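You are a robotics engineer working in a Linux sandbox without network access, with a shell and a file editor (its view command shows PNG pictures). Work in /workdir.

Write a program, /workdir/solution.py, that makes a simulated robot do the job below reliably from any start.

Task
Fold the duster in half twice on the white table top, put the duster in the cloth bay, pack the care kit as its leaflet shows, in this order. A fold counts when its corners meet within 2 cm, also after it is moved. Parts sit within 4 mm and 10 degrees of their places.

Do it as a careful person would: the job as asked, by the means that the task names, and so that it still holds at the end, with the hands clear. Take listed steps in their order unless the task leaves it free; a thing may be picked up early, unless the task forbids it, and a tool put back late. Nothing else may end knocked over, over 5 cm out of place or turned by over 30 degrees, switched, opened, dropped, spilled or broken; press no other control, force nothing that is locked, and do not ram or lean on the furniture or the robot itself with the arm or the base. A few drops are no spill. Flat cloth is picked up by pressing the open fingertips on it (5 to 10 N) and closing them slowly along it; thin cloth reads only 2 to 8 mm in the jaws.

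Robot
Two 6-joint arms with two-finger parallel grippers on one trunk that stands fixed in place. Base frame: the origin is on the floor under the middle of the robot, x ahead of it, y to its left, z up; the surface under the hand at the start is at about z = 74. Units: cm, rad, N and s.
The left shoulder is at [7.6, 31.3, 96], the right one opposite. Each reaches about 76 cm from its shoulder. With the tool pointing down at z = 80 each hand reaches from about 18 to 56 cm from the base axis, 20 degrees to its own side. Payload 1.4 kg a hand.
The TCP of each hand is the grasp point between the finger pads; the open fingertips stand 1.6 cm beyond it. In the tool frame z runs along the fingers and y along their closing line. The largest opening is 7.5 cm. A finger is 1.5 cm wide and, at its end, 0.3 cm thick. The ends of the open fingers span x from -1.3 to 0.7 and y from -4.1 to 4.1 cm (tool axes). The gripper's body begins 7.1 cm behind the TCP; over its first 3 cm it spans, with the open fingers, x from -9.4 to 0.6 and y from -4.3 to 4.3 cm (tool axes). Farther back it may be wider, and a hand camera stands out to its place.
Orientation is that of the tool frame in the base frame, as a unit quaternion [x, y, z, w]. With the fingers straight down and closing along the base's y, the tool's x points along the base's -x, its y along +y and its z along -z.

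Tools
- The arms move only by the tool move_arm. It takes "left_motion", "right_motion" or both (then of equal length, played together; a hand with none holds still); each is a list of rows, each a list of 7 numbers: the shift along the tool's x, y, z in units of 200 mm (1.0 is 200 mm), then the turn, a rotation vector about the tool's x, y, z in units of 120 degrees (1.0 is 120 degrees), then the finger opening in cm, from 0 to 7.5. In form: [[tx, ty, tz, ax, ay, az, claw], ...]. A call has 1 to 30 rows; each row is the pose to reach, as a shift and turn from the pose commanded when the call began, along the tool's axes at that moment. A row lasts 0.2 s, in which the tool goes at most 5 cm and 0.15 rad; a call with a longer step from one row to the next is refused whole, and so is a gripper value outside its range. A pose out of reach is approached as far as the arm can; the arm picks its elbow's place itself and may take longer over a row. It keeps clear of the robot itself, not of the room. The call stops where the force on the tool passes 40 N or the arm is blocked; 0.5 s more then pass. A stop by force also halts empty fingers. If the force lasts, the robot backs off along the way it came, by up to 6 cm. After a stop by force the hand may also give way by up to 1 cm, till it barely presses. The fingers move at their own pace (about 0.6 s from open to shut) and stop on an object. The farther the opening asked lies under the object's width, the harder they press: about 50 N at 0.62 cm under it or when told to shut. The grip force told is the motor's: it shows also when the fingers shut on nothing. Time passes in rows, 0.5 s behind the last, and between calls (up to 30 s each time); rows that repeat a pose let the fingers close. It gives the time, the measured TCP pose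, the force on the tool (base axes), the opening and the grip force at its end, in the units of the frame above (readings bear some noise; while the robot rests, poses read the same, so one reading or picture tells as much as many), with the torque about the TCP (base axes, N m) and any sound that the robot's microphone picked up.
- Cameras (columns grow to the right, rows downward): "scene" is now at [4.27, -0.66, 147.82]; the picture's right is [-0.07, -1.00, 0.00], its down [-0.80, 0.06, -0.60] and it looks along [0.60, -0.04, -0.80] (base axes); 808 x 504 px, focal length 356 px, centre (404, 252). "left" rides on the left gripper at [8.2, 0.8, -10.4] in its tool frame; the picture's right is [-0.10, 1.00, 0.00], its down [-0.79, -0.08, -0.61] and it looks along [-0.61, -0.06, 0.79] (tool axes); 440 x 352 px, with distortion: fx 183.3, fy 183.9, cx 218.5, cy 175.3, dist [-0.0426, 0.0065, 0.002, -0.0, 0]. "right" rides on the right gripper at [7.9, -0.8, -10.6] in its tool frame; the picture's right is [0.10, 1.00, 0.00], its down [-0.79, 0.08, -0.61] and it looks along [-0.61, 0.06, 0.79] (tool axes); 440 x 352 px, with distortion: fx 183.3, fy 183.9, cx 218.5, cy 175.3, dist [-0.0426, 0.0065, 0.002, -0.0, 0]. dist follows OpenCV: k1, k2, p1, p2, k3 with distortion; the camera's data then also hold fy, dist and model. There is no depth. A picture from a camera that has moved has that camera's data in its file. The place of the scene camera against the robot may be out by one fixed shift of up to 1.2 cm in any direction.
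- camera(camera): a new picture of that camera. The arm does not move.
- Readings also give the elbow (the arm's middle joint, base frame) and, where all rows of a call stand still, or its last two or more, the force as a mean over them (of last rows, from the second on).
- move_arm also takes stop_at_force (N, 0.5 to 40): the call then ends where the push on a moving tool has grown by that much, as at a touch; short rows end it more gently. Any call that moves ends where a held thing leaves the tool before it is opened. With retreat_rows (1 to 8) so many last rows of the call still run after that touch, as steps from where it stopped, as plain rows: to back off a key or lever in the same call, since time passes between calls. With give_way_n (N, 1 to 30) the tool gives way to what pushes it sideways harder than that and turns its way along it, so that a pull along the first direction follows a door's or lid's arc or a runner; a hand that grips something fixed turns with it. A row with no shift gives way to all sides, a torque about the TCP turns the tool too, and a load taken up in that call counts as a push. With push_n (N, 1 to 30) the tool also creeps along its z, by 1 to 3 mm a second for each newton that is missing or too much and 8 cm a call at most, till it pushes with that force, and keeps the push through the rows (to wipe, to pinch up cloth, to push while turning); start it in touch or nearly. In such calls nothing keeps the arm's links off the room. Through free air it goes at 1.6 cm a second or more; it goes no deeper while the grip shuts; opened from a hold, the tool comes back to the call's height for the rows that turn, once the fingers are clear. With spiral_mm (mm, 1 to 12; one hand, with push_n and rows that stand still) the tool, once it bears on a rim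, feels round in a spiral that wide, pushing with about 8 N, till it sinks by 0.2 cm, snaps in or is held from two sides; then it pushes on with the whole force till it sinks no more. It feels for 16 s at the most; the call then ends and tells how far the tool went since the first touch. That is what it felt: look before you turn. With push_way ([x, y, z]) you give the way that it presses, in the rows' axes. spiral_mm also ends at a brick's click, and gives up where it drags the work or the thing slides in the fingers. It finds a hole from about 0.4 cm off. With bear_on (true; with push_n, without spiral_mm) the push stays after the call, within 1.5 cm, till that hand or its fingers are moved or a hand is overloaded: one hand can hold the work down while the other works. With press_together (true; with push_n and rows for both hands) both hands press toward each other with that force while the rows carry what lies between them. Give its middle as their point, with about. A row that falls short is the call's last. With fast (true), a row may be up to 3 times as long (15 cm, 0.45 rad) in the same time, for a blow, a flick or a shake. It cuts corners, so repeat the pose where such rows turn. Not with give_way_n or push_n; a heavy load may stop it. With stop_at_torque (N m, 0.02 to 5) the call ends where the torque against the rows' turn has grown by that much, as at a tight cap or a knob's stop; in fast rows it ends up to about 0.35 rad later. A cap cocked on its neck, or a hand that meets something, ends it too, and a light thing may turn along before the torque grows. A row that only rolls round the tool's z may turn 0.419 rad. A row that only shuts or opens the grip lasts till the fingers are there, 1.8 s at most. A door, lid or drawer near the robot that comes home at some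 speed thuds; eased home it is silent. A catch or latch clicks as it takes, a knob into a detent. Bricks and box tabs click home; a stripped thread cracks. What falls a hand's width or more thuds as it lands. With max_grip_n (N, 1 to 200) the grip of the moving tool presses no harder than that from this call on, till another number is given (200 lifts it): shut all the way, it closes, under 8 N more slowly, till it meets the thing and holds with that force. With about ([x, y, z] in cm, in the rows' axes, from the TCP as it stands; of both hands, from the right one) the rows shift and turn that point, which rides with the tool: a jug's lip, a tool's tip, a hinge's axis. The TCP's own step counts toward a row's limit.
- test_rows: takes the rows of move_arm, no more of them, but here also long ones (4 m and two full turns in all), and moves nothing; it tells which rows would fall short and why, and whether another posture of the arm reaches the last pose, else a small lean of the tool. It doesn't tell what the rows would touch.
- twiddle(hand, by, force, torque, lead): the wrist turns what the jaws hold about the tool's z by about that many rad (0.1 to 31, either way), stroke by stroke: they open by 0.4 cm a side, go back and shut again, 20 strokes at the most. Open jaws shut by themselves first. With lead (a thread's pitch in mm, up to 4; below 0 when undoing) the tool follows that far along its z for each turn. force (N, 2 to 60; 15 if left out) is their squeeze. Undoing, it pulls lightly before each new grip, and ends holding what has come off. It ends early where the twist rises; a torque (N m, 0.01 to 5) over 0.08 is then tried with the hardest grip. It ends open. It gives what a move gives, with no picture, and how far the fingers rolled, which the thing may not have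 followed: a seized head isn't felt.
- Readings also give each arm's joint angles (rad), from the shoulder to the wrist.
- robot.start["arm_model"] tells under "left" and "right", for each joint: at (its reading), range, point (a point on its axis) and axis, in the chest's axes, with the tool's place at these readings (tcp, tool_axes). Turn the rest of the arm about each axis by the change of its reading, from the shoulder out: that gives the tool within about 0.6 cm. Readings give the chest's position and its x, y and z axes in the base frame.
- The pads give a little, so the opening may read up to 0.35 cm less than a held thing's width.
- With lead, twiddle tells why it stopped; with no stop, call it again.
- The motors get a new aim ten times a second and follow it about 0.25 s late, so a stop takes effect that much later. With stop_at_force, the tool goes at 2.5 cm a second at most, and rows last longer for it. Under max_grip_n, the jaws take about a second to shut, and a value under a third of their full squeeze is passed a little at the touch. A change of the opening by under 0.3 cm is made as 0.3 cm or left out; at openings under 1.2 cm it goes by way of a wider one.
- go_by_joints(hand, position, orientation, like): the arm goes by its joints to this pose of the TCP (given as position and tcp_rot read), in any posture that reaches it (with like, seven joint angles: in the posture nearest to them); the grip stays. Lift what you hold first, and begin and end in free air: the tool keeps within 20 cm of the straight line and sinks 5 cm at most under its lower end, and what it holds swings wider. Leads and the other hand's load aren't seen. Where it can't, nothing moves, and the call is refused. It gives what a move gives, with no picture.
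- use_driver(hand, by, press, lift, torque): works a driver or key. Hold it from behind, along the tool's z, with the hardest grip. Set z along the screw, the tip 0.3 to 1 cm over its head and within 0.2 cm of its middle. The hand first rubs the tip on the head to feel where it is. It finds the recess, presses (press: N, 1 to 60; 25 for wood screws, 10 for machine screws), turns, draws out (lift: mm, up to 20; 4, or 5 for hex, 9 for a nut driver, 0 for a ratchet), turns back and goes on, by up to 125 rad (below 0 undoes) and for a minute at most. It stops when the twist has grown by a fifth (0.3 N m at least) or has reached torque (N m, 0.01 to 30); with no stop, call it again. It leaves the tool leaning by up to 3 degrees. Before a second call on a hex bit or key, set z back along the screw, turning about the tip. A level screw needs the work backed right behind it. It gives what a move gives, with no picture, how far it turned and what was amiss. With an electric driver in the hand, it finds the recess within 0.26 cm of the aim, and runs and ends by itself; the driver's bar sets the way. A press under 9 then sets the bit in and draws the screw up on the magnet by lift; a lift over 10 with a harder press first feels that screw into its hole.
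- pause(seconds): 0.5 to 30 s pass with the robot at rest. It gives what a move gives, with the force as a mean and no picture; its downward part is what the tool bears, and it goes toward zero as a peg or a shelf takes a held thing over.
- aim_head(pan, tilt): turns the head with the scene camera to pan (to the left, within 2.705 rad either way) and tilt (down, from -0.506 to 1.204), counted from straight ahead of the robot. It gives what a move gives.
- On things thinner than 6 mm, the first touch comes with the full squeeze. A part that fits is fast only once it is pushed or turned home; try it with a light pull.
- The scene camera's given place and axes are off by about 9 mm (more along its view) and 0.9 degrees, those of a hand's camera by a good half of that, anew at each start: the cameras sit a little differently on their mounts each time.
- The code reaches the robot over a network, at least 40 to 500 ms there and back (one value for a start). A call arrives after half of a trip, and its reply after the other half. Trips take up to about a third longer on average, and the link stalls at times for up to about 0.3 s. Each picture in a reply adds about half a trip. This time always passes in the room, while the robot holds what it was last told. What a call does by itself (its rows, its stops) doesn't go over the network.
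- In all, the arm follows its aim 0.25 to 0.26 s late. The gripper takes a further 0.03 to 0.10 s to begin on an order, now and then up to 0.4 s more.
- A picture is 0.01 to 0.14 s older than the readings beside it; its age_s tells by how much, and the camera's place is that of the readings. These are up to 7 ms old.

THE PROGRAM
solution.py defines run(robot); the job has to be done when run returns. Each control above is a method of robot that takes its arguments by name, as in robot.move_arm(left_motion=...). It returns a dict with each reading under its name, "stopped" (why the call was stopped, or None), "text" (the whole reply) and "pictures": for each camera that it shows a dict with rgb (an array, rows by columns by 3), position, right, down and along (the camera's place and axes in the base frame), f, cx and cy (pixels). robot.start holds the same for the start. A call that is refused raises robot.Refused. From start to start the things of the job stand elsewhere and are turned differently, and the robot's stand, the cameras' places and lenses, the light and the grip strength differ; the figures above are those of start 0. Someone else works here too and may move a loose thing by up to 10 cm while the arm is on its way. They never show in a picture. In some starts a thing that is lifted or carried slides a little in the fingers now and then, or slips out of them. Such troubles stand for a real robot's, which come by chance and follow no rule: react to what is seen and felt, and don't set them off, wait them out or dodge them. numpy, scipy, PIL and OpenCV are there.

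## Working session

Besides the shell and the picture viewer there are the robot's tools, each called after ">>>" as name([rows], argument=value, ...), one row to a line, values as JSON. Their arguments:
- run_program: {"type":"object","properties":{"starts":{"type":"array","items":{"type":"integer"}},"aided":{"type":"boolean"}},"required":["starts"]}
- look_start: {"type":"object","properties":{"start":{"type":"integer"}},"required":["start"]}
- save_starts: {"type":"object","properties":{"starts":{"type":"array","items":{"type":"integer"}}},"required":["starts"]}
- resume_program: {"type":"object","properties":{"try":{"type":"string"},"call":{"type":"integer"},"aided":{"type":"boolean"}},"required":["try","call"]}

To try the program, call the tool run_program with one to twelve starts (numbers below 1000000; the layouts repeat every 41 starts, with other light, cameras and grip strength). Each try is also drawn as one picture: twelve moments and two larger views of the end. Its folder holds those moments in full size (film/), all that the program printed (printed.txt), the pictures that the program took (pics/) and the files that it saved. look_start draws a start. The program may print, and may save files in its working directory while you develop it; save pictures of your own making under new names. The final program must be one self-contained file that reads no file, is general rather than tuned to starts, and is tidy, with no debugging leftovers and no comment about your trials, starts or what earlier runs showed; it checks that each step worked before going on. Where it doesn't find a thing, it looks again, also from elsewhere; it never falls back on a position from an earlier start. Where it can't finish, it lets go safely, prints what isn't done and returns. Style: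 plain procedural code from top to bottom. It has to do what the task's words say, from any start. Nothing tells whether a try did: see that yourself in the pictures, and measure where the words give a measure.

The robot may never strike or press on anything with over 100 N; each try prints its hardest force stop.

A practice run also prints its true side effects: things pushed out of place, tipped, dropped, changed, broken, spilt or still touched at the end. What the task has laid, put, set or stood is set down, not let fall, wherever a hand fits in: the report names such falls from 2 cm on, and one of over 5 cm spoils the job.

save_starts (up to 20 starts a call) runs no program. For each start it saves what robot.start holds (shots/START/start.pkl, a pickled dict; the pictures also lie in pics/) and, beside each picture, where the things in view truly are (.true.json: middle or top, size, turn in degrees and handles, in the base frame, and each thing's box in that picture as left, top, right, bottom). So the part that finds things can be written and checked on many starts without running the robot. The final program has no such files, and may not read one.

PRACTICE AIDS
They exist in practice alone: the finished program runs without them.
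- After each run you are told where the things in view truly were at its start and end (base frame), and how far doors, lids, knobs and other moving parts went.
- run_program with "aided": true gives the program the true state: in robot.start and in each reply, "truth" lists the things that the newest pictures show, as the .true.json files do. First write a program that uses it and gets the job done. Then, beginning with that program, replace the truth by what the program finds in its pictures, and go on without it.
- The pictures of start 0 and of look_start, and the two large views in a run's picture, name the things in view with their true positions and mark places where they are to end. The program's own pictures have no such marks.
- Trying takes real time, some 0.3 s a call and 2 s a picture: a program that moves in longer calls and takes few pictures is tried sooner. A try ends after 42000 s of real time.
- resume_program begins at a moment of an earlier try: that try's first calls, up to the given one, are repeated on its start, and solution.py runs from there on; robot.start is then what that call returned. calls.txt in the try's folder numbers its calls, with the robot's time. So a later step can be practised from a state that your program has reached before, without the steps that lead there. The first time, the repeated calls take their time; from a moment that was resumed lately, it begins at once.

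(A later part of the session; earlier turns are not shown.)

```bash
cd /workdir/dev; cat a_core.py
```

```text
"""Folds the duster twice, puts it in the cloth bay and packs the care kit."""
import math
import re

import cv2
import numpy as np
from scipy.optimize import linear_sum_assignment
from scipy.spatial import cKDTree
from scipy.spatial.transform import Rotation

# Lengths are in cm and angles in rad. Poses are (position, axes) in the base frame, corrected by the calibration.
TABLE_Z = 74.0
OPEN = 7.5
UP = np.array([0.0, 0.0, 1.0])
SIDE = {"left": 1.0, "right": -1.0}
TIP = np.array([0.0, 0.0, 1.6])
FINGERS_DOWN = np.diag([-1.0, 1.0, -1.0])

# The arms' build: a yaw joint on a column, three pitch joints, a side joint and a roll joint.
# The columns stand on a plate, given by its front left top corner.
BASE = {"left": np.array([6.0, 30.0, 96.0]), "right": np.array([6.0, -30.0, 96.0])}
PLATE = np.array([16.3, 46.0, 86.0])
WRIST_IN_TOOL = np.array([-4.4, 0.0, -16.64])
UPPER, FORE, WRIST_LINK, SHOULDER_OUT, FORE_BEND = 26.4, 25.22, 7.39, 2.0, 0.2404
LOW = np.array([-2.58, -1.53, 0.55, -1.535, -1.535, -2.059])
HIGH = np.array([2.58, 2.05, 3.054, 1.535, 1.535, 2.059])

S = {}


class Failed(Exception):
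    """A step could not be done."""


# ---------------------------------------------------------------- geometry

def rot(v):
    return cv2.Rodrigues(np.array(v, float))[0]


def rotvec(m):
    return Rotation.from_matrix(m).as_rotvec()


def norm(v):
    return float(np.linalg.norm(v))


def unit(v):
    v = np.asarray(v, float)
    return v / (np.linalg.norm(v, axis=-1, keepdims=True) + 1e-12)


def wrap(angle, period=2 * math.pi):
    return (angle + period / 2) % period - period / 2


def at(xy, z):
    return np.array([xy[0], xy[1], z], float)


def heading(angle):
    return np.array([math.cos(angle), math.sin(angle)])


def angle_of(v):
    return math.atan2(v[1], v[0])


def left_of(v):
    return np.array([-v[1], v[0]])


def chain(a, b):
    return a[0] + a[1] @ b[0], a[1] @ b[1]


def inverse(a):
    return -a[1].T @ a[0], a[1].T


def raised(pose, height):
    return pose[0] + UP * height, pose[1]


def turned(pose, angle):
    return pose[0], pose[1] @ rot([0, 0, angle])


def nudged(pose, change):
    return pose[0] + change[:3], rot(change[3:6]) @ pose[1]


def robust_fit(errors, x, spread, scales):
    """Finds the x near zero (within about spread) that makes most of the errors small; scales narrow down."""
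    x, spread = np.array(x, float), np.asarray(spread, float)
    for scale in scales:
        error = errors(x)
        slope = np.stack([(errors(x + 1e-5 * step) - error) / 1e-5 for step in np.eye(len(x))], 1)
        change = np.zeros(len(x))
        for _ in range(6):
            weighted = slope.T / (scale ** 2 + (error + slope @ change) ** 2)
            change = -np.linalg.solve(weighted @ slope + np.diag(spread ** -2), weighted @ error + x / spread ** 2)
        x += change
    return x


# ---------------------------------------------------------------- the arms' kinematics

def tool(yaw=0.0, pitch=0.0, roll=0.0):
    """Fingers down, then leaning towards the heading yaw by pitch; they close across that heading."""
    return rot([0, 0, yaw]) @ rot([0, -pitch, 0]) @ rot([roll, 0, 0]) @ FINGERS_DOWN


def bearing(hand, p):
    return angle_of(np.asarray(p, float)[:2] - BASE[hand][:2])


def wrist_axes(angles):
    return rot([0, angles[0] - math.pi, 0]) @ rot([angles[1], 0, 0]) @ FINGERS_DOWN @ rot([0, 0, angles[2]])


def wrist_angles(hand, p, R):
    local = rot([0, 0, -bearing(hand, p + R @ WRIST_IN_TOOL)]) @ R
    z = local[:, 2]
    link = unit([z[0], 0, z[2]])
    x = np.array([link[2], 0, -link[0]])
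    return np.array([math.atan2(link[0], link[2]) % (2 * math.pi), math.asin(np.clip(z[1], -1, 1)),
                     math.atan2(np.cross(x, local[:, 0]) @ z, x @ local[:, 0])])


def wrist_pose(hand, p, angles):
    local = wrist_axes(angles)
    across = -(local @ WRIST_IN_TOOL)[1] / max(norm((p - BASE[hand])[:2]), 1e-6)
    return rot([0, 0, bearing(hand, p) - math.asin(np.clip(across, -1, 1))]) @ local


def joints_for(hand, p, R):
    w = p + R @ WRIST_IN_TOOL - BASE[hand]
    aim, side, roll = wrist_angles(hand, p, R)
    out = norm(w[:2]) - WRIST_LINK * math.sin(aim) - SHOULDER_OUT
    high = w[2] - WRIST_LINK * math.cos(aim)
    bend = math.acos(np.clip((out ** 2 + high ** 2 - UPPER ** 2 - FORE ** 2) / (2 * UPPER * FORE), -1, 1))
    shoulder = math.atan2(out, high) - math.atan2(FORE * math.sin(bend), UPPER + FORE * math.cos(bend))
    elbow = bend + FORE_BEND
    return np.array([angle_of(w), shoulder, elbow, wrap(aim - shoulder - elbow), side, roll])


def pose_for(hand, q):
    links = ((UPPER, q[1]), (FORE, q[1] + q[2] - FORE_BEND), (WRIST_LINK, q[1] + q[2] + q[3]))
    wrist = [SHOULDER_OUT + sum(size * math.sin(a) for size, a in links), 0,
             sum(size * math.cos(a) for size, a in links)]
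    turn = rot([0, 0, q[0]])
    R = turn @ wrist_axes([q[1] + q[2] + q[3], q[4], q[5]])
    return BASE[hand] + turn @ wrist - R @ WRIST_IN_TOOL, R


def true_pose(hand, read):
    """Where the tool really is when the motors read this pose."""
    fix = S["fix"][hand]
    return chain(chain(fix["base"], pose_for(hand, joints_for(hand, *read) + fix["joints"])), fix["tool"])


def motor_joints(hand, p, R):
    fix = S["fix"][hand]
    return joints_for(hand, *chain(chain(inverse(fix["base"]), (p, R)), inverse(fix["tool"]))) - fix["joints"]


def margin(hand, p, R, joints=slice(6)):
    """How far the nearest joint is from its limit at this pose; below zero it is out of reach."""
    q = motor_joints(hand, p, R)
    return float(np.minimum(q - LOW, HIGH - q)[joints].min())


# ---------------------------------------------------------------- moving

def note(reply):
    S["last"] = reply
    for hand in SIDE:
        S["read"][hand] = (np.array(reply[hand + "_position"], float),
                           Rotation.from_quat(reply[hand + "_tcp_rot"]).as_matrix())
        S["pose"][hand] = true_pose(hand, S["read"][hand])
    return reply


def resync(*hands):
    """Takes the pose that a hand has reached as the one commanded."""
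    for hand in hands:
        S["sent"][hand], S["aim"][hand] = S["read"][hand], S["pose"][hand]


def other_hand(hand):
    return "left" if hand == "right" else "right"


def gap(hand):
    return S["last"][hand + "_finger_gap"]


def row_of(step, opening):
    return [float(v) for v in (*step[0] / 20, *rotvec(step[1]) / math.radians(120), opening)]


def play(frames, **options):
    """Runs rows given as {hand: (position, axes, opening)}; tells whether all of them ran in full."""
    frames = rows_through(frames, 14.0 if options.get("fast") else 4.6)
    for first in range(0, len(frames), 30):
        chunk = frames[first:first + 30]
        motions, sent = {}, {}
        for hand in chunk[0]:
            motions[hand + "_motion"] = []
            for p, R, opening in (frame[hand] for frame in chunk):
                sent[hand] = pose_for(hand, motor_joints(hand, p, R))
                motions[hand + "_motion"].append(row_of(chain(inverse(S["sent"][hand]), sent[hand]), opening))
        reply = note(S["robot"].move_arm(**motions, **options))
        whole = not reply["stopped"] and "hand out of reach" not in reply["text"]
        for hand, (p, R, opening) in chunk[-1].items():
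            S["grip"][hand], S["sent"][hand], S["aim"][hand] = opening, sent[hand], (p, R)
            if not whole or "push_n" in options or norm(p - S["pose"][hand][0]) > 6:
                resync(hand)
        if not whole:
            print("   PLAY", reply["stopped"], [l for l in reply["text"].split("\n") if "out of reach" in l])  # DEV
            return False
    return True


def rows_through(frames, step=4.6):
    """Fills in rows between frames so that no hand passes the limits of a row."""
    last = {hand: S["aim"][hand] for hand in frames[0]}
    rows = []
    for frame in frames:
        turns = {hand: rotvec(last[hand][1].T @ frame[hand][1]) for hand in frame}
        count = max(1, *(math.ceil(max(norm(frame[hand][0] - last[hand][0]) / step, norm(turns[hand]) / 0.135))
                         for hand in frame))
        for share in np.arange(1, count + 1) / count:
            rows.append({hand: (last[hand][0] + (p - last[hand][0]) * share,
                                last[hand][1] @ rot(turns[hand] * share), opening)
                         for hand, (p, _, opening) in frame.items()})
        last = {hand: frame[hand][:2] for hand in frame}
    return rows


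def reachable_pose(hand, p, angles):
    """The pose with these wrist angles, the fingers leaning outwards as much as the reach needs."""
    for lean in np.arange(0, 1.5, 0.015):
        R = wrist_pose(hand, p, angles - [lean, 0, 0])
        if margin(hand, p, R, slice(1, 4)) > 0.04:
            return R
    return wrist_pose(hand, p, angles)


def frames_along(ways, step=4.0):
    """Frames that take each hand through its list of (position, axes); the hands pass their way points together."""
    last = {hand: (S["aim"][hand][0], wrist_angles(hand, *S["aim"][hand])) for hand in ways}
    frames = []
    for goals in zip(*ways.values()):
        goals = {hand: (p, wrist_angles(hand, p, R)) for hand, (p, R) in zip(ways, goals)}
        count = max(1, *(math.ceil(max(norm(p - last[hand][0]) / step, np.abs(a - last[hand][1]).max() / 0.115))
                         for hand, (p, a) in goals.items()))
        for share in np.arange(1, count + 1) / count:
            frame = {}
            for hand, (p, angles) in goals.items():
                p0, angles0 = last[hand]
                between = p0 + (p - p0) * share
                frame[hand] = (between, reachable_pose(hand, between, angles0 + (angles - angles0) * share),
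                               S["grip"][hand])
            frames.append(frame)
        last = goals
    return frames


def travel(ways, step=4.0, **options):
    return play(frames_along(ways, step), **options)


def accepted(ways):
    """Asks the robot whether the hands could take their ways, from the second pose on, without meeting the robot itself."""
    motions = {hand + "_motion": [row_of(chain(inverse(S["sent"][hand]), pose_for(hand, motor_joints(hand, *pose))),
                                         S["grip"][hand]) for pose in way] for hand, way in ways.items()}
    for rows in motions.values():
        for before, row in zip(rows, rows[1:]):
            if math.dist(before[3:6], row[3:6]) > 1.5:
                row[3:6] = (row[3:6] - 3 * unit(row[3:6])).tolist()
    short = " ".join(re.findall(r"fall short: row ([\d, ]+)", S["robot"].test_rows(**motions)["text"]))
    return all(row == "1" for row in re.findall(r"\d+", short))


def has_room(hand, pose, spare=0.7):
    """Whether the hand keeps clear of the robot's own body at this pose, with some room to spare."""
    p, R = pose
    if p[0] > 33 or p[2] > 98 and abs(p[1]) > 50:
        return True
    half_rolled = turned((p + [10, 0, 8], R), -0.6 * wrist_angles(hand, p, R)[2])
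    return accepted({hand: [half_rolled, (p + [6, 0, 6], R), (p + [0, 0, 3], R), (p - [spare, 0, 0], R)]})


def with_room(hand, pose):
    """The same pose, moved as far ahead as it takes to clear the robot's own body."""
    return next(moved for moved in ((pose[0] + [ahead, 0, 0], pose[1]) for ahead in range(0, 32, 2))
                if has_room(hand, moved))


def straight(hand, p, R=None, step=3.0, rest=0, **options):
    """Moves in a straight line without changing the lean for the sake of reach."""
    frame = {hand: (np.asarray(p, float), S["aim"][hand][1] if R is None else R, S["grip"][hand])}
    return play(rows_through([frame], step) + [frame] * rest, **options)


def set_grip(hands, openings, **options):
    return play([{hand: (*S["aim"][hand], opening) for hand in hands} for opening in openings], **options)


def park(*hands):
    """Lifts the hands and takes them to the sides, out of the scene camera's way."""
    ways = {}
    for hand in hands:
        p, R = S["aim"][hand]
        rest = (np.array([22.0, 52.0 * SIDE[hand], 100.0]), tool(0.9 * SIDE[hand], 0.1))
        if norm(p - rest[0]) > 3:
            up = with_room(hand, (at(p, max(p[2], 94.0)), R))
            ways[hand] = [up, (np.array([max(up[0][0], 30.0), up[0][1], up[0][2]]), R) if abs(p[1]) < 44 else up, rest]
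    if ways and not travel(ways):
        for hand, way in ways.items():
            if not travel({hand: [(S["aim"][hand][0] + [6, 0, 3], S["aim"][hand][1]), way[-1]]}):
                regain_posture(hand, way[-1])


def regain_posture(hand, pose):
    """Takes an arm that is stuck, as with its elbow bent the wrong way, to this pose by its joints."""
    q = motor_joints(hand, *pose)
    p, R = pose_for(hand, q)
    try:
        note(S["robot"].go_by_joints(hand=hand, position=p.tolist(), like=np.insert(q, 2, 0.0).tolist(),
                                     orientation=Rotation.from_matrix(R).as_quat().tolist()))
    except S["robot"].Refused as refusal:
        print("The arm cannot be moved by its joints:", refusal)
    resync(hand)


# ---------------------------------------------------------------- cameras

def camera_of(shot):
    axes = np.array([shot["right"], shot["down"], shot["along"]], float).T
    return {"pose": (np.array(shot["position"], float), Rotation.from_matrix(axes).as_matrix()),
            "f": np.array([shot["f"], shot.get("fy", shot["f"])], float),
            "c": np.array([shot["cx"], shot["cy"]], float),
            "dist": np.array(shot.get("dist", np.zeros(5)), float), "rgb": np.asarray(shot["rgb"], np.uint8)}


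def raw_picture(name):
    reply = S["robot"].camera(camera=name)
    S["truth"] = {t["name"]: t for t in reply.get("truth", [])}  # DEV
    return dict(camera_of(reply["pictures"][name]), name=name, gap=gap(name) if name in SIDE else None)


def calibrated(cam):
    """The same picture with the camera's true pose; of a hand's camera also with the tool's pose at that moment."""
    fix = S["fix"][cam["name"]]
    if cam["name"] == "scene":
        return dict(cam, pose=nudged(cam["pose"], fix))
    held_at = true_pose(cam["name"], chain(cam["pose"], inverse(fix["told mount"])))
    return dict(cam, pose=chain(held_at, fix["mount"]), tool=held_at)


def picture(name):
    return calibrated(raw_picture(name))


def distort(xy, k):
    x, y = xy[..., 0], xy[..., 1]
    r2 = np.minimum(x * x + y * y, 3.5)
    radial = 1 + r2 * (k[0] + r2 * (k[1] + r2 * k[4]))
    return np.stack([x * radial + 2 * k[2] * x * y + k[3] * (r2 + 2 * x * x),
                     y * radial + k[2] * (r2 + 2 * y * y) + 2 * k[3] * x * y], -1)


def project(cam, points):
    q = (np.asarray(points, float) - cam["pose"][0]) @ cam["pose"][1]
    return distort(q[..., :2] / np.maximum(q[..., 2:], 0.01), cam["dist"]) * cam["f"] + cam["c"]


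def sights(cam, pixels):
    """The unit rays through these pixels in the camera's own axes."""
    seen = (np.asarray(pixels, float) - cam["c"]) / cam["f"]
    xy = seen.copy()
    for _ in range(8):
        xy += seen - distort(xy, cam["dist"])
    return unit(np.concatenate([xy, np.ones_like(xy[..., :1])], -1))


def on_plane(cam, pixels, z):
    p, R = cam["pose"]
    rays = sights(cam, pixels) @ R.T
    return p + rays * ((z - p[2]) / np.minimum(rays[..., 2], -1e-3))[..., None]


def sample(image, pixels, outside=None):
    """The image's values at these pixels; beyond its border outside, or else the border's."""
    pixels = np.clip(pixels, -1e4, 1e4).astype(np.float32)
    flat = pixels.reshape(-1, 2)
    padded = np.zeros((-(-len(flat) // 256) * 256, 2), np.float32)
    padded[:len(flat)] = flat
    border = cv2.BORDER_REPLICATE if outside is None else cv2.BORDER_CONSTANT
    values = cv2.remap(image, padded.reshape(-1, 256, 2), None, cv2.INTER_LINEAR, borderMode=border,
                       borderValue=[outside or 0] * 4)
    return values.reshape(-1, *image.shape[2:])[:len(flat)].reshape(pixels.shape[:-1] + image.shape[2:])
```

```bash
cd /workdir/dev; sed -n 1,380p d_parts.py
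```

```text
# ---------------------------------------------------------------- what stands where

SEEN = 0.3


def find_table(view):
    """The middle of the table top: its outline is tried round about the caddy and the duster."""
    spots = grid(S["caddy"][0][:2] + [0, 18], S["caddy"][0][:2] + [26, 46], 0.5)
    return best_pose(TABLE, [view], spots, TABLE_Z, [np.eye(3)])[1][0][:2]


def block(low, high):
    """An obstacle (pose, half sizes, is round) that is square to the base frame."""
    low, high = np.array(low, float), np.array(high, float)
    return ((low + high) / 2, np.eye(3)), (high - low) / 2, False


def obstacles(without=()):
    """Everything that a hand has to keep off, by name."""
    x, y = S["table"]
    things = {name: (pose, PARTS[name]["size"] / 2, PARTS[name]["round"]) for name, pose in S["parts"].items()}
    things["caddy"] = (raised(S["caddy"], 1.55), np.append(CADDY_HALF, 1.55), False)
    things["bay"] = (chain(S["caddy"], (np.array([BAY_X, 0, 2.0]), np.eye(3))), np.array([11.0, 11.0, 2.0]), False)
    things["plate"] = block((-20, -PLATE[1], 78), PLATE - [0.5, 0, 0.5])
    things["leaflet"] = block((x + 8, y - 54, 70), (x + 34, y + 1, 101))
    things["next table"] = block((0, y + 61, 70), (x + 40, y + 120, 78))
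    if S["duster"] is not None:
        things["duster"] = S["duster"]
    return {name: thing for name, thing in things.items() if name not in without}


def distances(points, thing):
    (p, R), half, is_round = thing
    q = (points - p) @ R
    over = np.abs(q) - half
    if is_round:
        over = np.stack([np.hypot(q[..., 0], q[..., 1]) - half[0], over[..., 2]], -1)
    return np.linalg.norm(np.maximum(over, 0), axis=-1) + np.minimum(over.max(-1), 0)


def clearance(points, things):
    return min(float(distances(points, thing).min()) for thing in things.values())


def hand_points(opening):
    """Points on the fingers, the gripper's body and its camera, in tool axes."""
    body = [[-4.4 + 5 * math.cos(a), 5 * math.sin(a), z] for a in np.arange(10) * math.pi / 5
            for z in (-7.1, -10.0, -14.0, -18.0)]
    rail = [[x, y, -7.1] for x in (0.6, -2.0, -4.5, -7.0) for y in np.linspace(-7, 7, 7)]
    camera = [[8.6 + x, y, -11.4 + z] for x in (-1.7, 1.7) for y in (-2.2, 0, 2.2) for z in (-1.7, 1.7)]
    return np.vstack([finger_points(opening, 1), finger_points(opening, -1), body, rail, camera, [[4.0, 0, -11.0]]])


def placed(points, pose):
    return pose[0] + points @ pose[1].T


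def table_spots(step, border):
    x, y = S["table"]
    return grid((max(x - 34 + border, 17), y - 59 + border), (x + 34 - border, y + 59 - border), step)


def is_upright(pose):
    return pose[1][2, 2] > 0.95


def search_part(name, views, near=None, stands=False):
    """Looks for the part in these pictures wherever nothing else is known to be. Gives its support and pose."""
    spots = table_spots(0.5, 1.5)
    if near is not None:
        spots = spots[np.linalg.norm(spots - near[:2], axis=1) < 6]
    places = np.column_stack([spots, np.full(len(spots), TABLE_Z + 1)])
    things = obstacles((name, "duster", "plate", "caddy", "bay"))
    free = np.min([distances(places, thing) - 2 * (key == "leaflet") for key, thing in things.items()], 0) > 0.3
    x, y, _ = ((places - S["caddy"][0]) @ S["caddy"][1]).T
    on_caddy = (np.abs(x) < CADDY_HALF[0]) & (np.abs(y) < CADDY_HALF[1])
    levels = [(TABLE_Z, ~on_caddy)]
    if not stands:
        levels += [(TABLE_Z + FOAM_Z, on_caddy & (x < BAY_X - BAY_HALF)), (TABLE_Z + 0.9, on_caddy & (x > BAY_X - BAY_HALF))]
    found = [(0.0, None)]
    for level, there in levels:
        for fallen in (False,) if stands else (False, True):
            if (free & there).any():
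                score, pose = find_part(name, views, spots[free & there], level, fallen)
                found.append((score - 0.04 * fallen - 0.1 * (level > TABLE_Z), pose))
    print("search", name, len(views), *["%.2f %s" % (a, b[0].round(1)) for a, b in found if b and a > 0.2], S["truth"].get(TN[name], {}).get("centre"))  # DEV
    return max(found, key=lambda pair: pair[0])


def overviews(spot, hand=None):
    """Two pictures of the spot by a hand's camera, from well above everything and from either side."""
    hand, views = hand or ("left" if spot[1] > -5 else "right"), []
    park(other_hand(hand))
    for side in (-0.4, 0.4):
        reach = np.clip(norm(spot[:2] - BASE[hand][:2]) - 4, 24, 42)
        p = at(BASE[hand][:2] + reach * heading(bearing(hand, spot) - side / 2), 93.0)
        p[0] = max(p[0], 27.0)
        here = S["aim"][hand]
        travel({hand: [with_room(hand, raised(here, max(0.0, 93 - here[0][2]))),
                       (p, tool(bearing(hand, spot) + side, 0.1 if reach > 30 else -0.1))]})
        views.append(look(hand))
    return views


def locate(name):
    """Finds a part that is not where it was thought to be: from the head, then from close by with a hand's camera."""
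    last = S["parts"].pop(name, None)
    park("left", "right")
    views = [look("scene")]
    middle = at(S["table"] + [-10, 25], TABLE_Z)
    spots = [None, S.pop("lost at", middle if last is None else last[0]), middle, middle - [0, 35, 0],
             middle + [-14, 12, 0], S["caddy"][0], middle + [22, 10, 0]]
    for spot in spots:
        if spot is not None:
            views += overviews(spot)
        score, pose = search_part(name, views)
        if score > 0.25:
            close = overviews(pose[0])
            score, pose = search_part(name, views[:1] + close, pose[0])
            if score > 0.42:
                S["parts"][name] = pose
                return
            views += close
    raise Failed(f"the part '{name}' is not to be found")


def check_parts():
    """Looks whether the loose parts still stand where they were, and finds those again that have been moved."""
    view = look("scene")
    for name, (p, R) in list(S["parts"].items()):
        places = np.column_stack([grid(p[:2] - 1.2, p[:2] + 1.2, 0.3), np.full(81, p[2])])
        score = float(support(PARTS[name], [view], places, R).max())
        before, at_the_time = S["shown"].get(name, (0.0, p))
        S["shown"][name] = (score, p)
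        if name not in S["packed"] and score < 0.4 * before and norm(p - at_the_time) < 0.5:
            print("moved?", name, score, before)  # DEV
            del S["shown"][name]
            locate(name)


# ---------------------------------------------------------------- planning a part's move

# The light wax sticks are carried with the fingers told to close by only this much more.
GENTLY = 0.25
GRIP_HEIGHT = {"pot": 5.2, "tin": 4.65, "bottle": 6.2, "cork": 6.0, **{stick: 5.7 for stick in STICKS}}


def grasp_of(name, pitch, crosswise):
    """The tool's pose in the part's frame, and how wide the part is between the fingers.
    At full stretch only the fingertips take it."""
    size, R = PARTS[name]["size"], tool(math.pi / 2 * crosswise, pitch)
    short = 0.22 * size[crosswise] * (pitch > 1.0)
    pad = at(-short * heading(math.pi / 2 * crosswise), GRIP_HEIGHT[name] - 1.0 - size[2] / 2)
    return (pad - R @ [-0.3, 0, 1.0], R), size[1 - crosswise]


def variants(name, pose):
    """The poses in which the part looks the same."""
    count = 24 if PARTS[name]["round"] else 2 if name == "cork" else 4
    ends = [pose] if PARTS[name]["round"] or is_upright(pose) else [pose, (pose[0], pose[1] @ rot([math.pi, 0, 0]))]
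    return [turned(end, 2 * math.pi * k / count) for end in ends for k in range(count)]


def tool_on(pose, grasp):
    """The tool's pose for this grasp of a part at pose, with the fingertips kept off the table."""
    held_at = chain(pose, grasp)
    return raised(held_at, max(0.0, TABLE_Z + 0.35 - placed(finger_points(2, 1), held_at)[:, 2].min()))


def behind_plate(held_at, point):
    """Whether the robot's plate hides the point from the camera of a hand at this pose."""
    eye = placed(np.array([8.0, 0, -10.5]), held_at)
    x, y, _ = eye + (point - eye) * (eye[2] - PLATE[2]) / (eye[2] - point[2])
    return eye[2] > PLATE[2] and x < PLATE[0] + 1.2 and abs(y) < PLATE[1]


def easiest(hand, options, grasp, opening, things, limit=math.inf):
    """Of (cost, part's pose) options the cheapest at which the hand can hold the part, clear of everything."""
    ranked = []
    for cost, pose in options:
        held_at = tool_on(pose, grasp)
        q = motor_joints(hand, *held_at)
        spare = min((q - LOW).min(), (HIGH - q).min())
        if spare > 0.04 and abs(held_at[1][2, 1]) < 0.15:
            ranked.append((cost + 0.25 * abs(q[5]) + 0.3 * abs(q[4]) + 2 * max(0.0, 0.3 - spare), pose, held_at))
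    best, points = None, hand_points(opening)
    for cost, pose, held_at in sorted(ranked, key=lambda entry: entry[0]):
        if cost >= limit:
            break
        cloud = placed(points, held_at)
        room = min(clearance(cloud, things), cloud[:, 2].min() - TABLE_Z + 0.5)
        cost += 0.8 * max(0.0, 1.5 - room)
        cost += 0.4 * behind_plate(held_at, pose[0] - 2 * UP)
        if room > 0.3 and cost < limit and has_room(hand, held_at):
            best, limit = (cost, pose), cost
    return best


def plan_move(hand, name, goals, pitches, without=()):
    """The best way for a hand to take the part and set it at one of the (cost, pose) goals, or None."""
    things, best = obstacles((name, "duster", *without)), None
    starts = [(0.0, pose) for pose in variants(name, S["parts"][name])]
    if PARTS[name]["round"] and is_upright(starts[0][1]):
        starts.append((0.0, (starts[0][1][0], rot([0, 0, bearing(hand, starts[0][1][0])]))))
    for pitch in sorted(np.radians(pitches), key=abs):
        for crosswise in (0, 1) if name == "cork" else (0,):
            grasp, width = grasp_of(name, pitch, crosswise)
            limit = (best["cost"] if best else math.inf) - abs(pitch)
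            start = easiest(hand, starts, grasp, min(width + 2.0, OPEN), things, limit)
            goal = start and easiest(hand, goals, grasp, width + 0.8, things, limit - start[0])
            if goal:
                best = {"hand": hand, "name": name, "cost": abs(pitch) + start[0] + goal[0], "grasp": grasp,
                        "width": width, "start": start[1], "goal": goal[1], "pitch": pitch}
    return best


def standing_places(name, hand, wanted, allowed):
    """(cost, pose) for standing the part on free table at one of the allowed spots, cheaper near wanted."""
    spots = table_spots(1.5, 5.5)
    spots = spots[allowed(spots) & (spots[:, 0] > 27) & (np.linalg.norm(spots - BASE[hand][:2], axis=1) < 56)]
    places = np.column_stack([spots, np.full(len(spots), TABLE_Z + 2)])
    room = np.min([distances(places, thing) for thing in obstacles((name,)).values()], 0) - PARTS[name]["size"][0] / 2
    costs = np.where(room > 2.0, 0.06 * np.linalg.norm(spots - wanted, axis=1) + 0.3 * np.maximum(0, 6 - room), np.inf)
    order = [i for i in np.argsort(costs) if np.isfinite(costs[i])]
    z = TABLE_Z + PARTS[name]["size"][2] / 2
    return [(costs[i], (at(spots[i], z), rot([0, 0, bearing(hand, spots[i]) + turn])))
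            for i in order[:16] + order[16::len(order) // 25 + 1] for turn in (0, 0.75, -0.75, math.pi / 2, -math.pi / 2)]


# ---------------------------------------------------------------- moving a part

def way_over(hand, goal, load=None):
    """The hand's way to goal: empty over the top of everything, with a load (its points) as low as is safe."""
    points, things = hand_points(S["grip"][hand]), obstacles()
    points = points if load is None else np.vstack([points, load])
    ends = (S["aim"][hand], goal)
    for level in np.arange(TABLE_Z + (13 if load is None else 2.5), TABLE_Z + 15, 1.5):
        way = [raised(pose, max(0.0, level - placed(points, pose)[:, 2].min())) for pose in ends]
        way[1:1] = [(at([30, pose[0][1]], pose[0][2]), pose[1]) for pose in way
                    if pose[0][0] < 29 and abs(pose[0][1]) < 48 and norm(goal[0][:2] - ends[0][0][:2]) > 6]
        frames = frames_along({hand: way}, 2.0)[len(frames_along({hand: way[:1]}, 2.0)):]
        if all(clearance(placed(points, frame[hand][:2]), things) > 1.4 for frame in frames):
            break
    return [raised(ends[0], 1.0), with_room(hand, way[0]), *way[1:-1], with_room(hand, way[-1]), goal]


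def go_over(hand, goal, load=None):
    return travel({hand: way_over(hand, goal, load)})


def settle(hand, goal, step=2.0):
    """Moves to goal and takes up once what the soft joints leave between the command and the pose."""
    whole = straight(hand, *goal, step=step)
    behind = goal[0] - S["pose"][hand][0]
    if whole and 0.12 < norm(behind) < 1.0:
        whole = straight(hand, goal[0] + behind, goal[1])
    return whole


def closer_look(name, view, pose, radius):
    """The part's pose in a hand's picture if it still rests the same way near pose, or is hidden there; else None."""
    shape = PARTS[name]
    if behind_plate(view["tool"], pose[0]):
        return pose
    turns = [0.0] if shape["round"] and is_upright(pose) else np.arange(-0.3, 0.31, 0.15)
    score, found = best_pose(shape, [view], grid(pose[0][:2] - radius, pose[0][:2] + radius, 0.2), pose[0][2],
                             [rot([0, 0, turn]) @ pose[1] for turn in turns], shaded=True)
    keep(view, name + "_look", shapes=[(shape, found)] if found else [])  # DEV
    print("look", name, "%.2f" % score, found and found[0] - pose[0], S["truth"].get(TN[name], {}).get("centre"))  # DEV
    return found if score > SEEN else None


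def take(plan):
    """Grips the part as planned. Gives its pose in the tool's frame, or None if it was not there or not gripped."""
    hand, name, grasp, pose = plan["hand"], plan["name"], plan["grasp"], plan["start"]
    S["grip"][hand] = min(plan["width"] + 2.0, OPEN)
    top = placed(PARTS[name]["edges"][0], pose)[:, 2].max()
    above = top + 1.0 - placed(finger_points(2, 1), tool_on(pose, grasp))[:, 2].min()
    if not go_over(hand, raised(tool_on(pose, grasp), above)):
        return None
    for radius, height in ((1.6, above), (0.6, 0.0)):
        seen = closer_look(name, look(hand), pose, radius)
        if seen is None:
            straight(hand, *raised(S["aim"][hand], above - height))
            return None
        pose = S["parts"][name] = seen
        goal = tool_on(pose, grasp)
        if height and norm(goal[0][:2] - S["pose"][hand][0][:2]) > 0.3:
            straight(hand, *raised(goal, height))
        if (height or norm(goal[0] - S["pose"][hand][0]) > 0.15) and not settle(hand, goal):
            straight(hand, *raised(S["aim"][hand], above))
            return None
    set_grip([hand], [plan["width"] + 0.8, plan["width"] + 0.3, 0.0, 0.0])
    st(hand, "gripped")  # DEV
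    if not holds(plan):
        let_go_of(plan)
        return None
    if name in STICKS:
        S["grip"][hand] = gap(hand) - GENTLY
    view = look(hand)
    return in_hand(plan, view, centred(name, chain(inverse(view["tool"]), pose)))


def centred(name, held):
    """The part's pose in the tool's frame once the pads have centred and squared it."""
    p, R = held
    closing = R[1] * [1, 1, 0] if PARTS[name]["round"] else np.round(R[1])
    return p * [1, 0, 1], rot(np.cross(R @ unit(closing), [0, 1, 0])) @ R


def holds(plan):
    return abs(gap(plan["hand"]) - plan["width"]) < 0.7


def let_go_of(plan, by=1.6):
    """Opens the fingers and lifts them clear of the part."""
    hand = plan["hand"]
    set_grip([hand], [min(plan["width"] + extra, OPEN) for extra in (0.3, by, by)])
    travel({hand: [raised(S["aim"][hand], 4.0 if plan["name"] != "bottle" else 8.0)]}, step=2.0)


def in_hand(plan, view, held):
    """The part's pose in the tool's frame as this picture shows it; it can slide or swing between the pads."""
    shape, down = PARTS[plan["name"]], -view["tool"][1][2] * [1, 0, 1]
    views = [dict(unhidden(view, placed(held[0], view["tool"])), pose=S["fix"][plan["hand"]]["mount"])]
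    slides = np.array([down * slide + [x, 0, 0] for x, slide in grid((-0.15, 0.0), (0.15, 1.8), 0.15)])
    best = (float(support(shape, views, held[0][None], held[1], shaded=True)[0]) + 0.08, held)
    for swing in (0.0, -0.06, 0.06, -0.13, 0.13, -0.22, 0.22):
        p, R = chain((TIP / 2, rot([0, swing, 0])), (held[0] - TIP / 2, held[1]))
        scores = support(shape, views, p + slides, R, shaded=True) - 0.1 * np.linalg.norm(slides, axis=1)
        p, R = fit_pose(shape, views, (p + slides[scores.argmax()], R), [0.06, 0.02, 0.1, 0, 0.02, 0.005], (2, 1.5))
        score = support(shape, views, p[None], R, shaded=True)[0] - 0.12 * norm(p - held[0]) - 0.6 * abs(swing)
        best = max(best, (float(score), (p, R)), key=lambda pair: pair[0])
    print("in hand", "%.2f" % best[0], held[0], best[1][0] - held[0], np.degrees(rotvec(best[1][1] @ held[1].T)))  # DEV
    return best[1]


def carry(plan, held, goal):
    """Carries the part till it is at the pose goal. Tells whether it is still in the hand."""
    hand, name = plan["hand"], plan["name"]
    S["parts"].pop(name, None)
    load = placed(PARTS[name]["edges"][0][::4], held)
    for _ in range(2):
        if go_over(hand, chain(goal, inverse(held)), load) and holds(plan):
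            return True
        if not holds(plan):
            break
    S["lost at"] = S["pose"][hand][0]
    return False


def stand(plan, held):
    """Carries the part to its goal on the table and sets it down."""
    hand, name, goal = plan["hand"], plan["name"], plan["goal"]
    if not carry(plan, held, raised(goal, 2.0)):
        return False
    held = in_hand(plan, look(hand), held)
    travel({hand: [chain(raised(goal, height), inverse(held)) for height in (1.0, 0.4, 0.0, -0.3)]}, step=1.0)
    st(hand, "stood")  # DEV
    S["parts"][name] = (at(chain(S["pose"][hand], held)[0], goal[0][2]), goal[1])
    let_go_of(plan)
    return True


def shift_part(hand, name, wanted, allowed):
    """Stands the part elsewhere, first moving a part that is in the way. Tells whether there was a way to try."""
    pitches = (-45, -30, -15, 0, 10, 20, 30, 40, 48, 53, 57, 58.5, 63)
    goals = standing_places(name, hand, wanted, allowed)
    plan = plan_move(hand, name, goals, pitches)
    loose = [other for other in S["parts"] if other != name and other not in S["packed"]]
    unhindered = plan or plan_move(hand, name, goals, pitches, loose)
    if plan is None and unhindered:
        cloud, spot = placed(hand_points(OPEN), tool_on(unhindered["start"], unhindered["grasp"])), S["parts"][name][0]
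        for other in sorted(loose, key=lambda other: distances(cloud, obstacles()[other]).min())[:3]:
            goals = standing_places(other, hand, S["table"] + [-15, 48], lambda spots: (
                np.linalg.norm(spots[:, None] - cloud[::8, :2], axis=2).min(1) > 8) & (spots[:, 1] > spot[1]))
            plan = plan or plan_move(hand, other, goals, pitches)
    if plan is None:
```

```bash
cd /workdir/dev; sed -n 380,680p d_parts.py
```

```text
    if plan is None:
        return False
    if hand == "left" and S["aim"]["right"][0][1] > -25 or hand == "right" and S["aim"]["left"][0][1] < 45:
        park(other_hand(hand))
    print("shift", hand, plan["name"], "pitch %.0f cost %.2f" % (np.degrees(plan["pitch"]), plan["cost"]), plan["start"][0], plan["goal"][0])  # DEV
    held = take(plan)
    if held is None or not stand(plan, held):
        put_back(plan, held) if held is not None and holds(plan) else locate(plan["name"])
    return True


# ---------------------------------------------------------------- packing

POCKET_PITCHES = (0, 5, 10, 15, 20, -8, -15)
LAST_BIT = 1.05


def pocket_pose(name):
    x, y = ROUND_POCKETS[name][:2] if name in ROUND_POCKETS else (FRONT_ROW_X, S["stick pockets"].get(name, 0.0))
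    seat = np.array([x, y, FLOOR_Z + PARTS[name]["size"][2] / 2])
    return chain(S["caddy"], (seat, rot([0, 0, math.pi / 2])))


def pocket_goals(name):
    """The part's poses in its pocket; for want of room it may be let go to slide down the last bit by itself."""
    return [(0.5 * short, raised(pose, short)) for pose in variants(name, pocket_pose(name))
            for short in ((0.0, LAST_BIT) if name in STICKS else (0.0,))]


def pockets_in_reach(shift):
    """Whether, with the caddy shifted so, the right hand could set each part in next to the earlier ones."""
    actual = {key: S[key] for key in ("caddy", "parts")}
    S.update(caddy=(S["caddy"][0] + at(shift, 0), S["caddy"][1]), parts={})
    for name in PARTS:
        grasps = (grasp_of(name, pitch, crosswise) for pitch in np.radians(POCKET_PITCHES)
                  for crosswise in ((0, 1) if name == "cork" else (0,)))
        if not any(easiest("right", pocket_goals(name), grasp, width + 0.8, obstacles()) for grasp, width in grasps):
            print("pocket out of reach", name, shift)  # DEV
            break
        S["parts"][name] = pocket_pose(name)
    all_in = len(S["parts"]) == len(PARTS)
    S.update(actual)
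    return all_in


def locate_caddy():
    """Finds the caddy anew; the packed parts have gone along with it."""
    park("right")
    views = [look("scene")]
    score, pose = find_caddy(views)
    if score < SEEN or norm(pose[0] - S["caddy"][0]) > 0.5:
        spot = (S["caddy"] if score < SEEN else pose)[0]
        score, pose = find_caddy(views + overviews(spot, "right"))
        if score < SEEN:
            raise Failed("the caddy is not to be found")
        S["caddy"] = pose
        S["parts"].update({name: pocket_pose(name) for name in S["packed"]})
    print("caddy", score, pose[0], np.degrees(rotvec(pose[1])[2]), S["truth"].get("care kit caddy", {}).get("centre"))  # DEV


def push_caddy(wall, towards, yaw, pitch, distance):
    """Pushes on a point of the caddy's wall with both open fingertips; wall, towards and yaw are in its frame."""
    R, way = S["caddy"][1] @ tool(yaw, pitch), S["caddy"][1] @ at(heading(towards), 0)
    fingers = finger_points(OPEN, 1)[:16] @ R.T
    touch = placed(at(wall, 1.4), S["caddy"]) - way * (fingers @ way).max() - UP * fingers[:, 2].min()
    S["grip"]["right"] = OPEN
    if go_over("right", (touch - 1.2 * way + UP * 4, R)):
        straight("right", touch - 1.2 * way, step=1.5)
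        straight("right", touch + way * distance, step=0.6)
        behind = float((S["aim"]["right"][0] - S["pose"]["right"][0]) @ way)
        straight("right", touch + way * (distance + min(behind + 0.2, 2.2)), step=0.4, rest=1)
        st("right", "pushed")  # DEV
        straight("right", S["pose"]["right"][0] - 1.3 * way, step=1.0)
    locate_caddy()


def slide_caddy_sideways(y):
    for _ in range(3):
        by = y - S["caddy"][0][1]
        if abs(by) > 1.2:
            side = math.copysign(1, by)
            push_caddy((0, -side * CADDY_HALF[1]), side * math.pi / 2, -math.pi / 2, 0.0 if by > 0 else 0.6, abs(by))


def bring_pockets_in_reach():
    """Where the front pockets lie too close to the robot, pushes the empty caddy a little way off."""
    shifts = [(0, 0), (1.5, 0), (3, 0)] + [(3, -aside) for aside in (2.5, 5, 7.5, 10, 12.5)]
    ahead, aside = next((shift for shift in shifts if pockets_in_reach(np.array(shift) - [0.7, 0])), shifts[-1])
    print("shift caddy", ahead, aside)  # DEV
    slide_caddy_sideways(S["caddy"][0][1] + aside)
    if ahead:
        push_caddy((BAY_X + BAY_HALF, 0), 0.0, 0.0, 0.6, ahead)


def read_labels(views):
    """Which stick belongs in which pocket, from the colours of the labels in front of the pockets."""
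    spots = placed(np.array([[LABEL_X, y, FOAM_Z] for y in STICK_POCKETS_Y]), S["caddy"])
    votes = np.zeros((4, 4))
    for view in views:
        pixels = project(view, spots)
        votes += [sample(likeness(view, stick), pixels) * sample(view["free"], pixels, 0) for stick in STICKS]
    print("labels", votes)  # DEV
    return {STICKS[i]: STICK_POCKETS_Y[j] for i, j in zip(*linear_sum_assignment(-votes))}


def leaving_out(view, clouds):
    """The same picture without what these clouds of points cover."""
    covered = np.zeros_like(view["free"])
    for points in clouds:
        ahead = points[(points - view["pose"][0]) @ view["pose"][1][:, 2] > 1.0]
        if len(ahead):
            cv2.fillPoly(covered, [cv2.convexHull(np.int32(project(view, ahead) + 0.5))], 1)
    return dict(view, free=view["free"] * (1 - cv2.dilate(covered, np.ones((7, 7), np.uint8))))


def above_foam(name):
    return upper_part(PARTS[name], FOAM_Z - FLOOR_Z - PARTS[name]["size"][2] / 2 - 0.1)


def packed_clouds():
    return [placed(above_foam(name)["edges"][0], S["parts"][name]) for name in S["packed"]]


def unhidden(view, point):
    """The same picture without the packed parts that stand nearer to the camera than this point."""
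    eye = view["pose"][0][:2]
    return leaving_out(view, [cloud for cloud in packed_clouds() if norm(cloud.mean(0)[:2] - eye) < norm(point[:2] - eye) - 1])


def caddy_from(view):
    """The caddy's pose as this close picture shows it, or None if it is no longer there."""
    def support_of(pose):
        return support(CADDY, [view], pose[0][None], pose[1], shaded=True)[0]

    p, R = S["caddy"]
    places = np.array([p + at(shift, z) for shift in grid((-1.6, -1.6), (1.6, 1.6), 0.2) for z in (-0.35, 0.0, 0.35)])
    likely = places[np.argsort(-support(CADDY, [view], places, R, shaded=True))[:4]]
    pose = max((fit_pose(CADDY, [view], (place, R), [0.5, 0.5, 0.2, 0.004, 0.004, 0.015], (7, 4, 2, 1.5))
                for place in (p, *likely)), key=support_of)
    print("caddy_from %.2f" % support_of(pose))  # DEV
    return pose if support_of(pose) > 0.25 else None


def height_in_pocket(name, view):
    """How far above its seat the picture shows the part in its pocket, or None if it is not there."""
    view = unhidden(view, pocket_pose(name)[0])
    p, R = chain(caddy_from(leaving_out(view, packed_clouds())) or S["caddy"], chain(inverse(S["caddy"]), pocket_pose(name)))
    heights = np.arange(-0.3, 3.0, 0.15)
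    scores = np.max([support(above_foam(name), [view], p + [x, y, 0] + heights[:, None] * UP, R, shaded=True)
                     for x, y in grid((-0.1, -0.1), (0.1, 0.1), 0.1)], 0) - 0.05 * np.maximum(heights - 0.3, 0)
    print("in pocket", name, "%.2f at %.2f" % (scores.max(), heights[scores.argmax()]), "low %.2f" % scores[:6].max())  # DEV
    keep(view, name + "_in", shapes=[(above_foam(name), (p + heights[scores.argmax()] * UP, R))])  # DEV
    return heights[scores.argmax()] if scores.max() > 0.15 else None


# The way of a part's lowest corner into the pocket's corner: two shifts, the height over the foam, the share of tilt.
ENTRY = [(-0.25, -0.25, 0.7, 1), (-0.25, -0.25, 0.3, 1), (-0.25, -0.25, 0.0, 1), (-0.25, -0.25, -0.3, 1), (-0.25, -0.25, -0.5, 1),
         (0.0, -0.25, -0.55, 1), (0.3, -0.25, -0.55, 1), (0.6, -0.2, -0.55, 1), (0.45, 0.1, -0.6, 1),
         (0.35, 0.4, -0.6, 1), (0.3, 0.65, -0.65, 1), (0.3, 0.45, -0.8, 0.9), (0.3, 0.3, -1.0, 0.7),
         (0.2, 0.2, -1.2, 0.45), (0.1, 0.1, -1.4, 0.2), (0, 0, -1.6, 0), (0, 0, -1.6, 0)]


def entry_way(name, goal, lean):
    """The part's poses on the way into the pocket: tilted towards lean, its low corner is guided by the walls."""
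    size = PARTS[name]["size"]
    corner = at(lean * size[:2] * (0.35 if PARTS[name]["round"] else 0.5), -size[2] / 2)
    tilt = np.cross(UP, at(lean * np.maximum(0.28 / size[:2], 0.05), 0))
    return [chain(goal, (corner + at(lean * [a, b], FOAM_Z - FLOOR_Z + height) - rot(tilt * share) @ corner,
                         rot(tilt * share))) for a, b, height, share in ENTRY]


def leans_for(plan, held, goal):
    """The sides towards which the hand has room to tilt the part, the best first."""
    hand, things, ranked = plan["hand"], obstacles((plan["name"],)), []
    for lean in np.array([(1, 1), (-1, -1), (1, -1), (-1, 1)]):
        way = [chain(pose, inverse(held)) for pose in entry_way(plan["name"], goal, lean)[::3]]
        room = min(clearance(placed(hand_points(plan["width"]), pose), things) for pose in way)
        if room > 0.2 and min(margin(hand, *pose) for pose in way) > 0.02 and accepted({hand: way[1:4]}):
            ranked.append((-min(room, 1.0), len(ranked), lean))
    print("leans", ranked)  # DEV
    return [lean for _, _, lean in sorted(ranked)] or [np.zeros(2)]


def line_up(plan, held, seat, lean):
    """Brings the part to the start of its way in by the hand's camera. Gives the tool's way and the part's hold."""
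    hand, name = plan["hand"], plan["name"]
    held = in_hand(plan, look(hand), held)
    for _ in range(4):
        view = look(hand)
        caddy = caddy_from(leaving_out(view, packed_clouds() + [placed(PARTS[name]["edges"][0], chain(view["tool"], held))]))
        if caddy is None:
            return None, held
        way = [chain(pose, inverse(held)) for pose in entry_way(name, chain(caddy, seat), lean)]
        off = np.append(way[0][0] - view["tool"][0], rotvec(way[0][1] @ view["tool"][1].T))
        keep(view, name + "_servo", shapes=[(CADDY, caddy), (PARTS[name], chain(view["tool"], held))], k=2)  # DEV
        T = S["truth"]  # DEV
        if TN[name] in T and "care kit caddy" in T:  # DEV
            print("servo", name, off[:3], np.degrees(off[3:]), "caddy", caddy[0] - S["caddy"][0], "err", np.array(T[TN[name]]["centre"]) - T["care kit caddy"]["centre"] + [0, 0, 1.7] - chain(view["tool"], held)[0] + caddy[0], T["care kit caddy"]["centre"])  # DEV
        if norm(off[:3] * [1, 1, 0.5]) < 0.18 and norm(off[3:]) < 0.025:
            break
        straight(hand, *nudged(S["aim"][hand], off))
    return way, held


def insert(plan, held):
    """Carries the part over its pocket and sets it in. Tells whether it is in; if not, it may still be held."""
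    hand, name, depth = plan["hand"], plan["name"], FOAM_Z - FLOOR_Z
    goal = (pocket_pose(name)[0], plan["goal"][1])
    seat, rest = chain(inverse(S["caddy"]), goal), LAST_BIT - (plan["goal"][0] - goal[0])[2]
    if not carry(plan, held, raised(goal, depth + 1.6)):
        return False
    for lean in (leans_for(plan, held, goal) * 6)[:6]:
        way, held = line_up(plan, held, seat, lean)
        if way is None:
            break
        lag = 0.5 * (S["aim"][hand][0] - S["pose"][hand][0])
        play(rows_through([{hand: (p + lag, R, 0.0)} for p, R in way[1:]]))
        above = S["pose"][hand][0][2] - way[-1][0][2]
        st(hand, "entered %s %.2f" % (lean, above))  # DEV
        if holds(plan) and above < 0.7:
            if rest > 0.5:
                straight(hand, *raised(S["aim"][hand], -rest - 0.45), step=0.5, rest=1)
                st(hand, "home %.2f" % (S["pose"][hand][0][2] - way[-1][0][2] + rest))  # DEV
            let_go_of(plan, 0.9)
            return True
        if not holds(plan):
            S["lost at"] = S["pose"][hand][0]
            break
        straight(hand, *raised(way[-1], 3.2))
    return False


def put_back(plan, held):
    """Stands a part that could not be brought to its goal on free table."""
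    hand, name = plan["hand"], plan["name"]
    goals = standing_places(name, hand, S["pose"][hand][0][:2], lambda spots: spots[:, 1] > S["caddy"][0][1])
    choice = easiest(hand, goals, plan["grasp"], plan["width"] + 0.8, obstacles((name,)))
    if choice is None or not stand(dict(plan, goal=choice[1]), held):
        if holds(plan):
            raise Failed(f"there is no way to set the part '{name}' down")
        locate(name)


def handy(spots):
    """Which of these spots the right hand reaches with its fingers straight down."""
    return (np.linalg.norm(spots - BASE["right"][:2], axis=1) < 46) & (spots[:, 1] > S["caddy"][0][1])


def pack(name):
    """Gets the part into its pocket; the left hand first passes it over where the right one cannot reach it."""
    relay = np.array([max(30.0, S["table"][0] - 27), -8.0])
    for _ in range(10):
        park("left")
        if S["aim"]["right"][0][1] > S["caddy"][0][1] + 12:
            park("right")
        check_parts()
        if name not in S["parts"]:
            locate(name)
        plan = plan_move("right", name, pocket_goals(name), POCKET_PITCHES)
        if plan is None:
            hands = ("left", "right") if S["parts"][name][0][1] > 3 else ("right", "left")
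            if not any(shift_part(hand, name, relay - [0, 8 * (hand == "right")], handy) for hand in hands):
                locate(name)
            continue
        print("insert", name, "pitch %.0f cost %.2f" % (np.degrees(plan["pitch"]), plan["cost"]), plan["start"][0], np.degrees(angle_of(-chain(plan["goal"], plan["grasp"])[1][:, 0])).round(), plan["goal"][0][2] - pocket_pose(name)[0][2])  # DEV
        held = take(plan)
        if held is not None and insert(plan, held):
            height = height_in_pocket(name, look("right"))
            if height is None:
                heights = [height_in_pocket(name, view) for view in overviews(pocket_pose(name)[0], "right")]
                height = min((height for height in heights if height is not None), default=None)
            S["parts"][name] = raised(pocket_pose(name), height or 0.0)
            if height is not None and height < 0.7:
                S["parts"][name] = pocket_pose(name)
                S["packed"].append(name)
                return
            if height is None:
                locate(name)
        elif held is not None and holds(plan):
            put_back(plan, held)
            locate_caddy()
        else:
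            locate(name)
    raise Failed(f"the part '{name}' is not in its pocket")


def survey_things(views):
    """Finds the caddy, the table and the parts in the survey's pictures."""
    views = [studied(view) for view in views]
    score, S["caddy"] = find_caddy([view for view in views if view["name"] != "left"])
    if score < SEEN:
        raise Failed("the caddy is not to be found")
    S.update(table=find_table(views[0]), parts={}, packed=[], shown={}, duster=None)
    S["stick pockets"] = read_labels([view for view in views if view["name"] == "right"])
    print("caddy", score, S["caddy"][0], "table", S["table"], S["stick pockets"])  # DEV
    for name in PARTS:
        score, pose = search_part(name, [view for view in views if view["name"] != "right"], stands=True)
        if score > SEEN:
            S["parts"][name] = pose
        if score < 0.45:
            attempt(f"finding the part '{name}'", locate, name)
```

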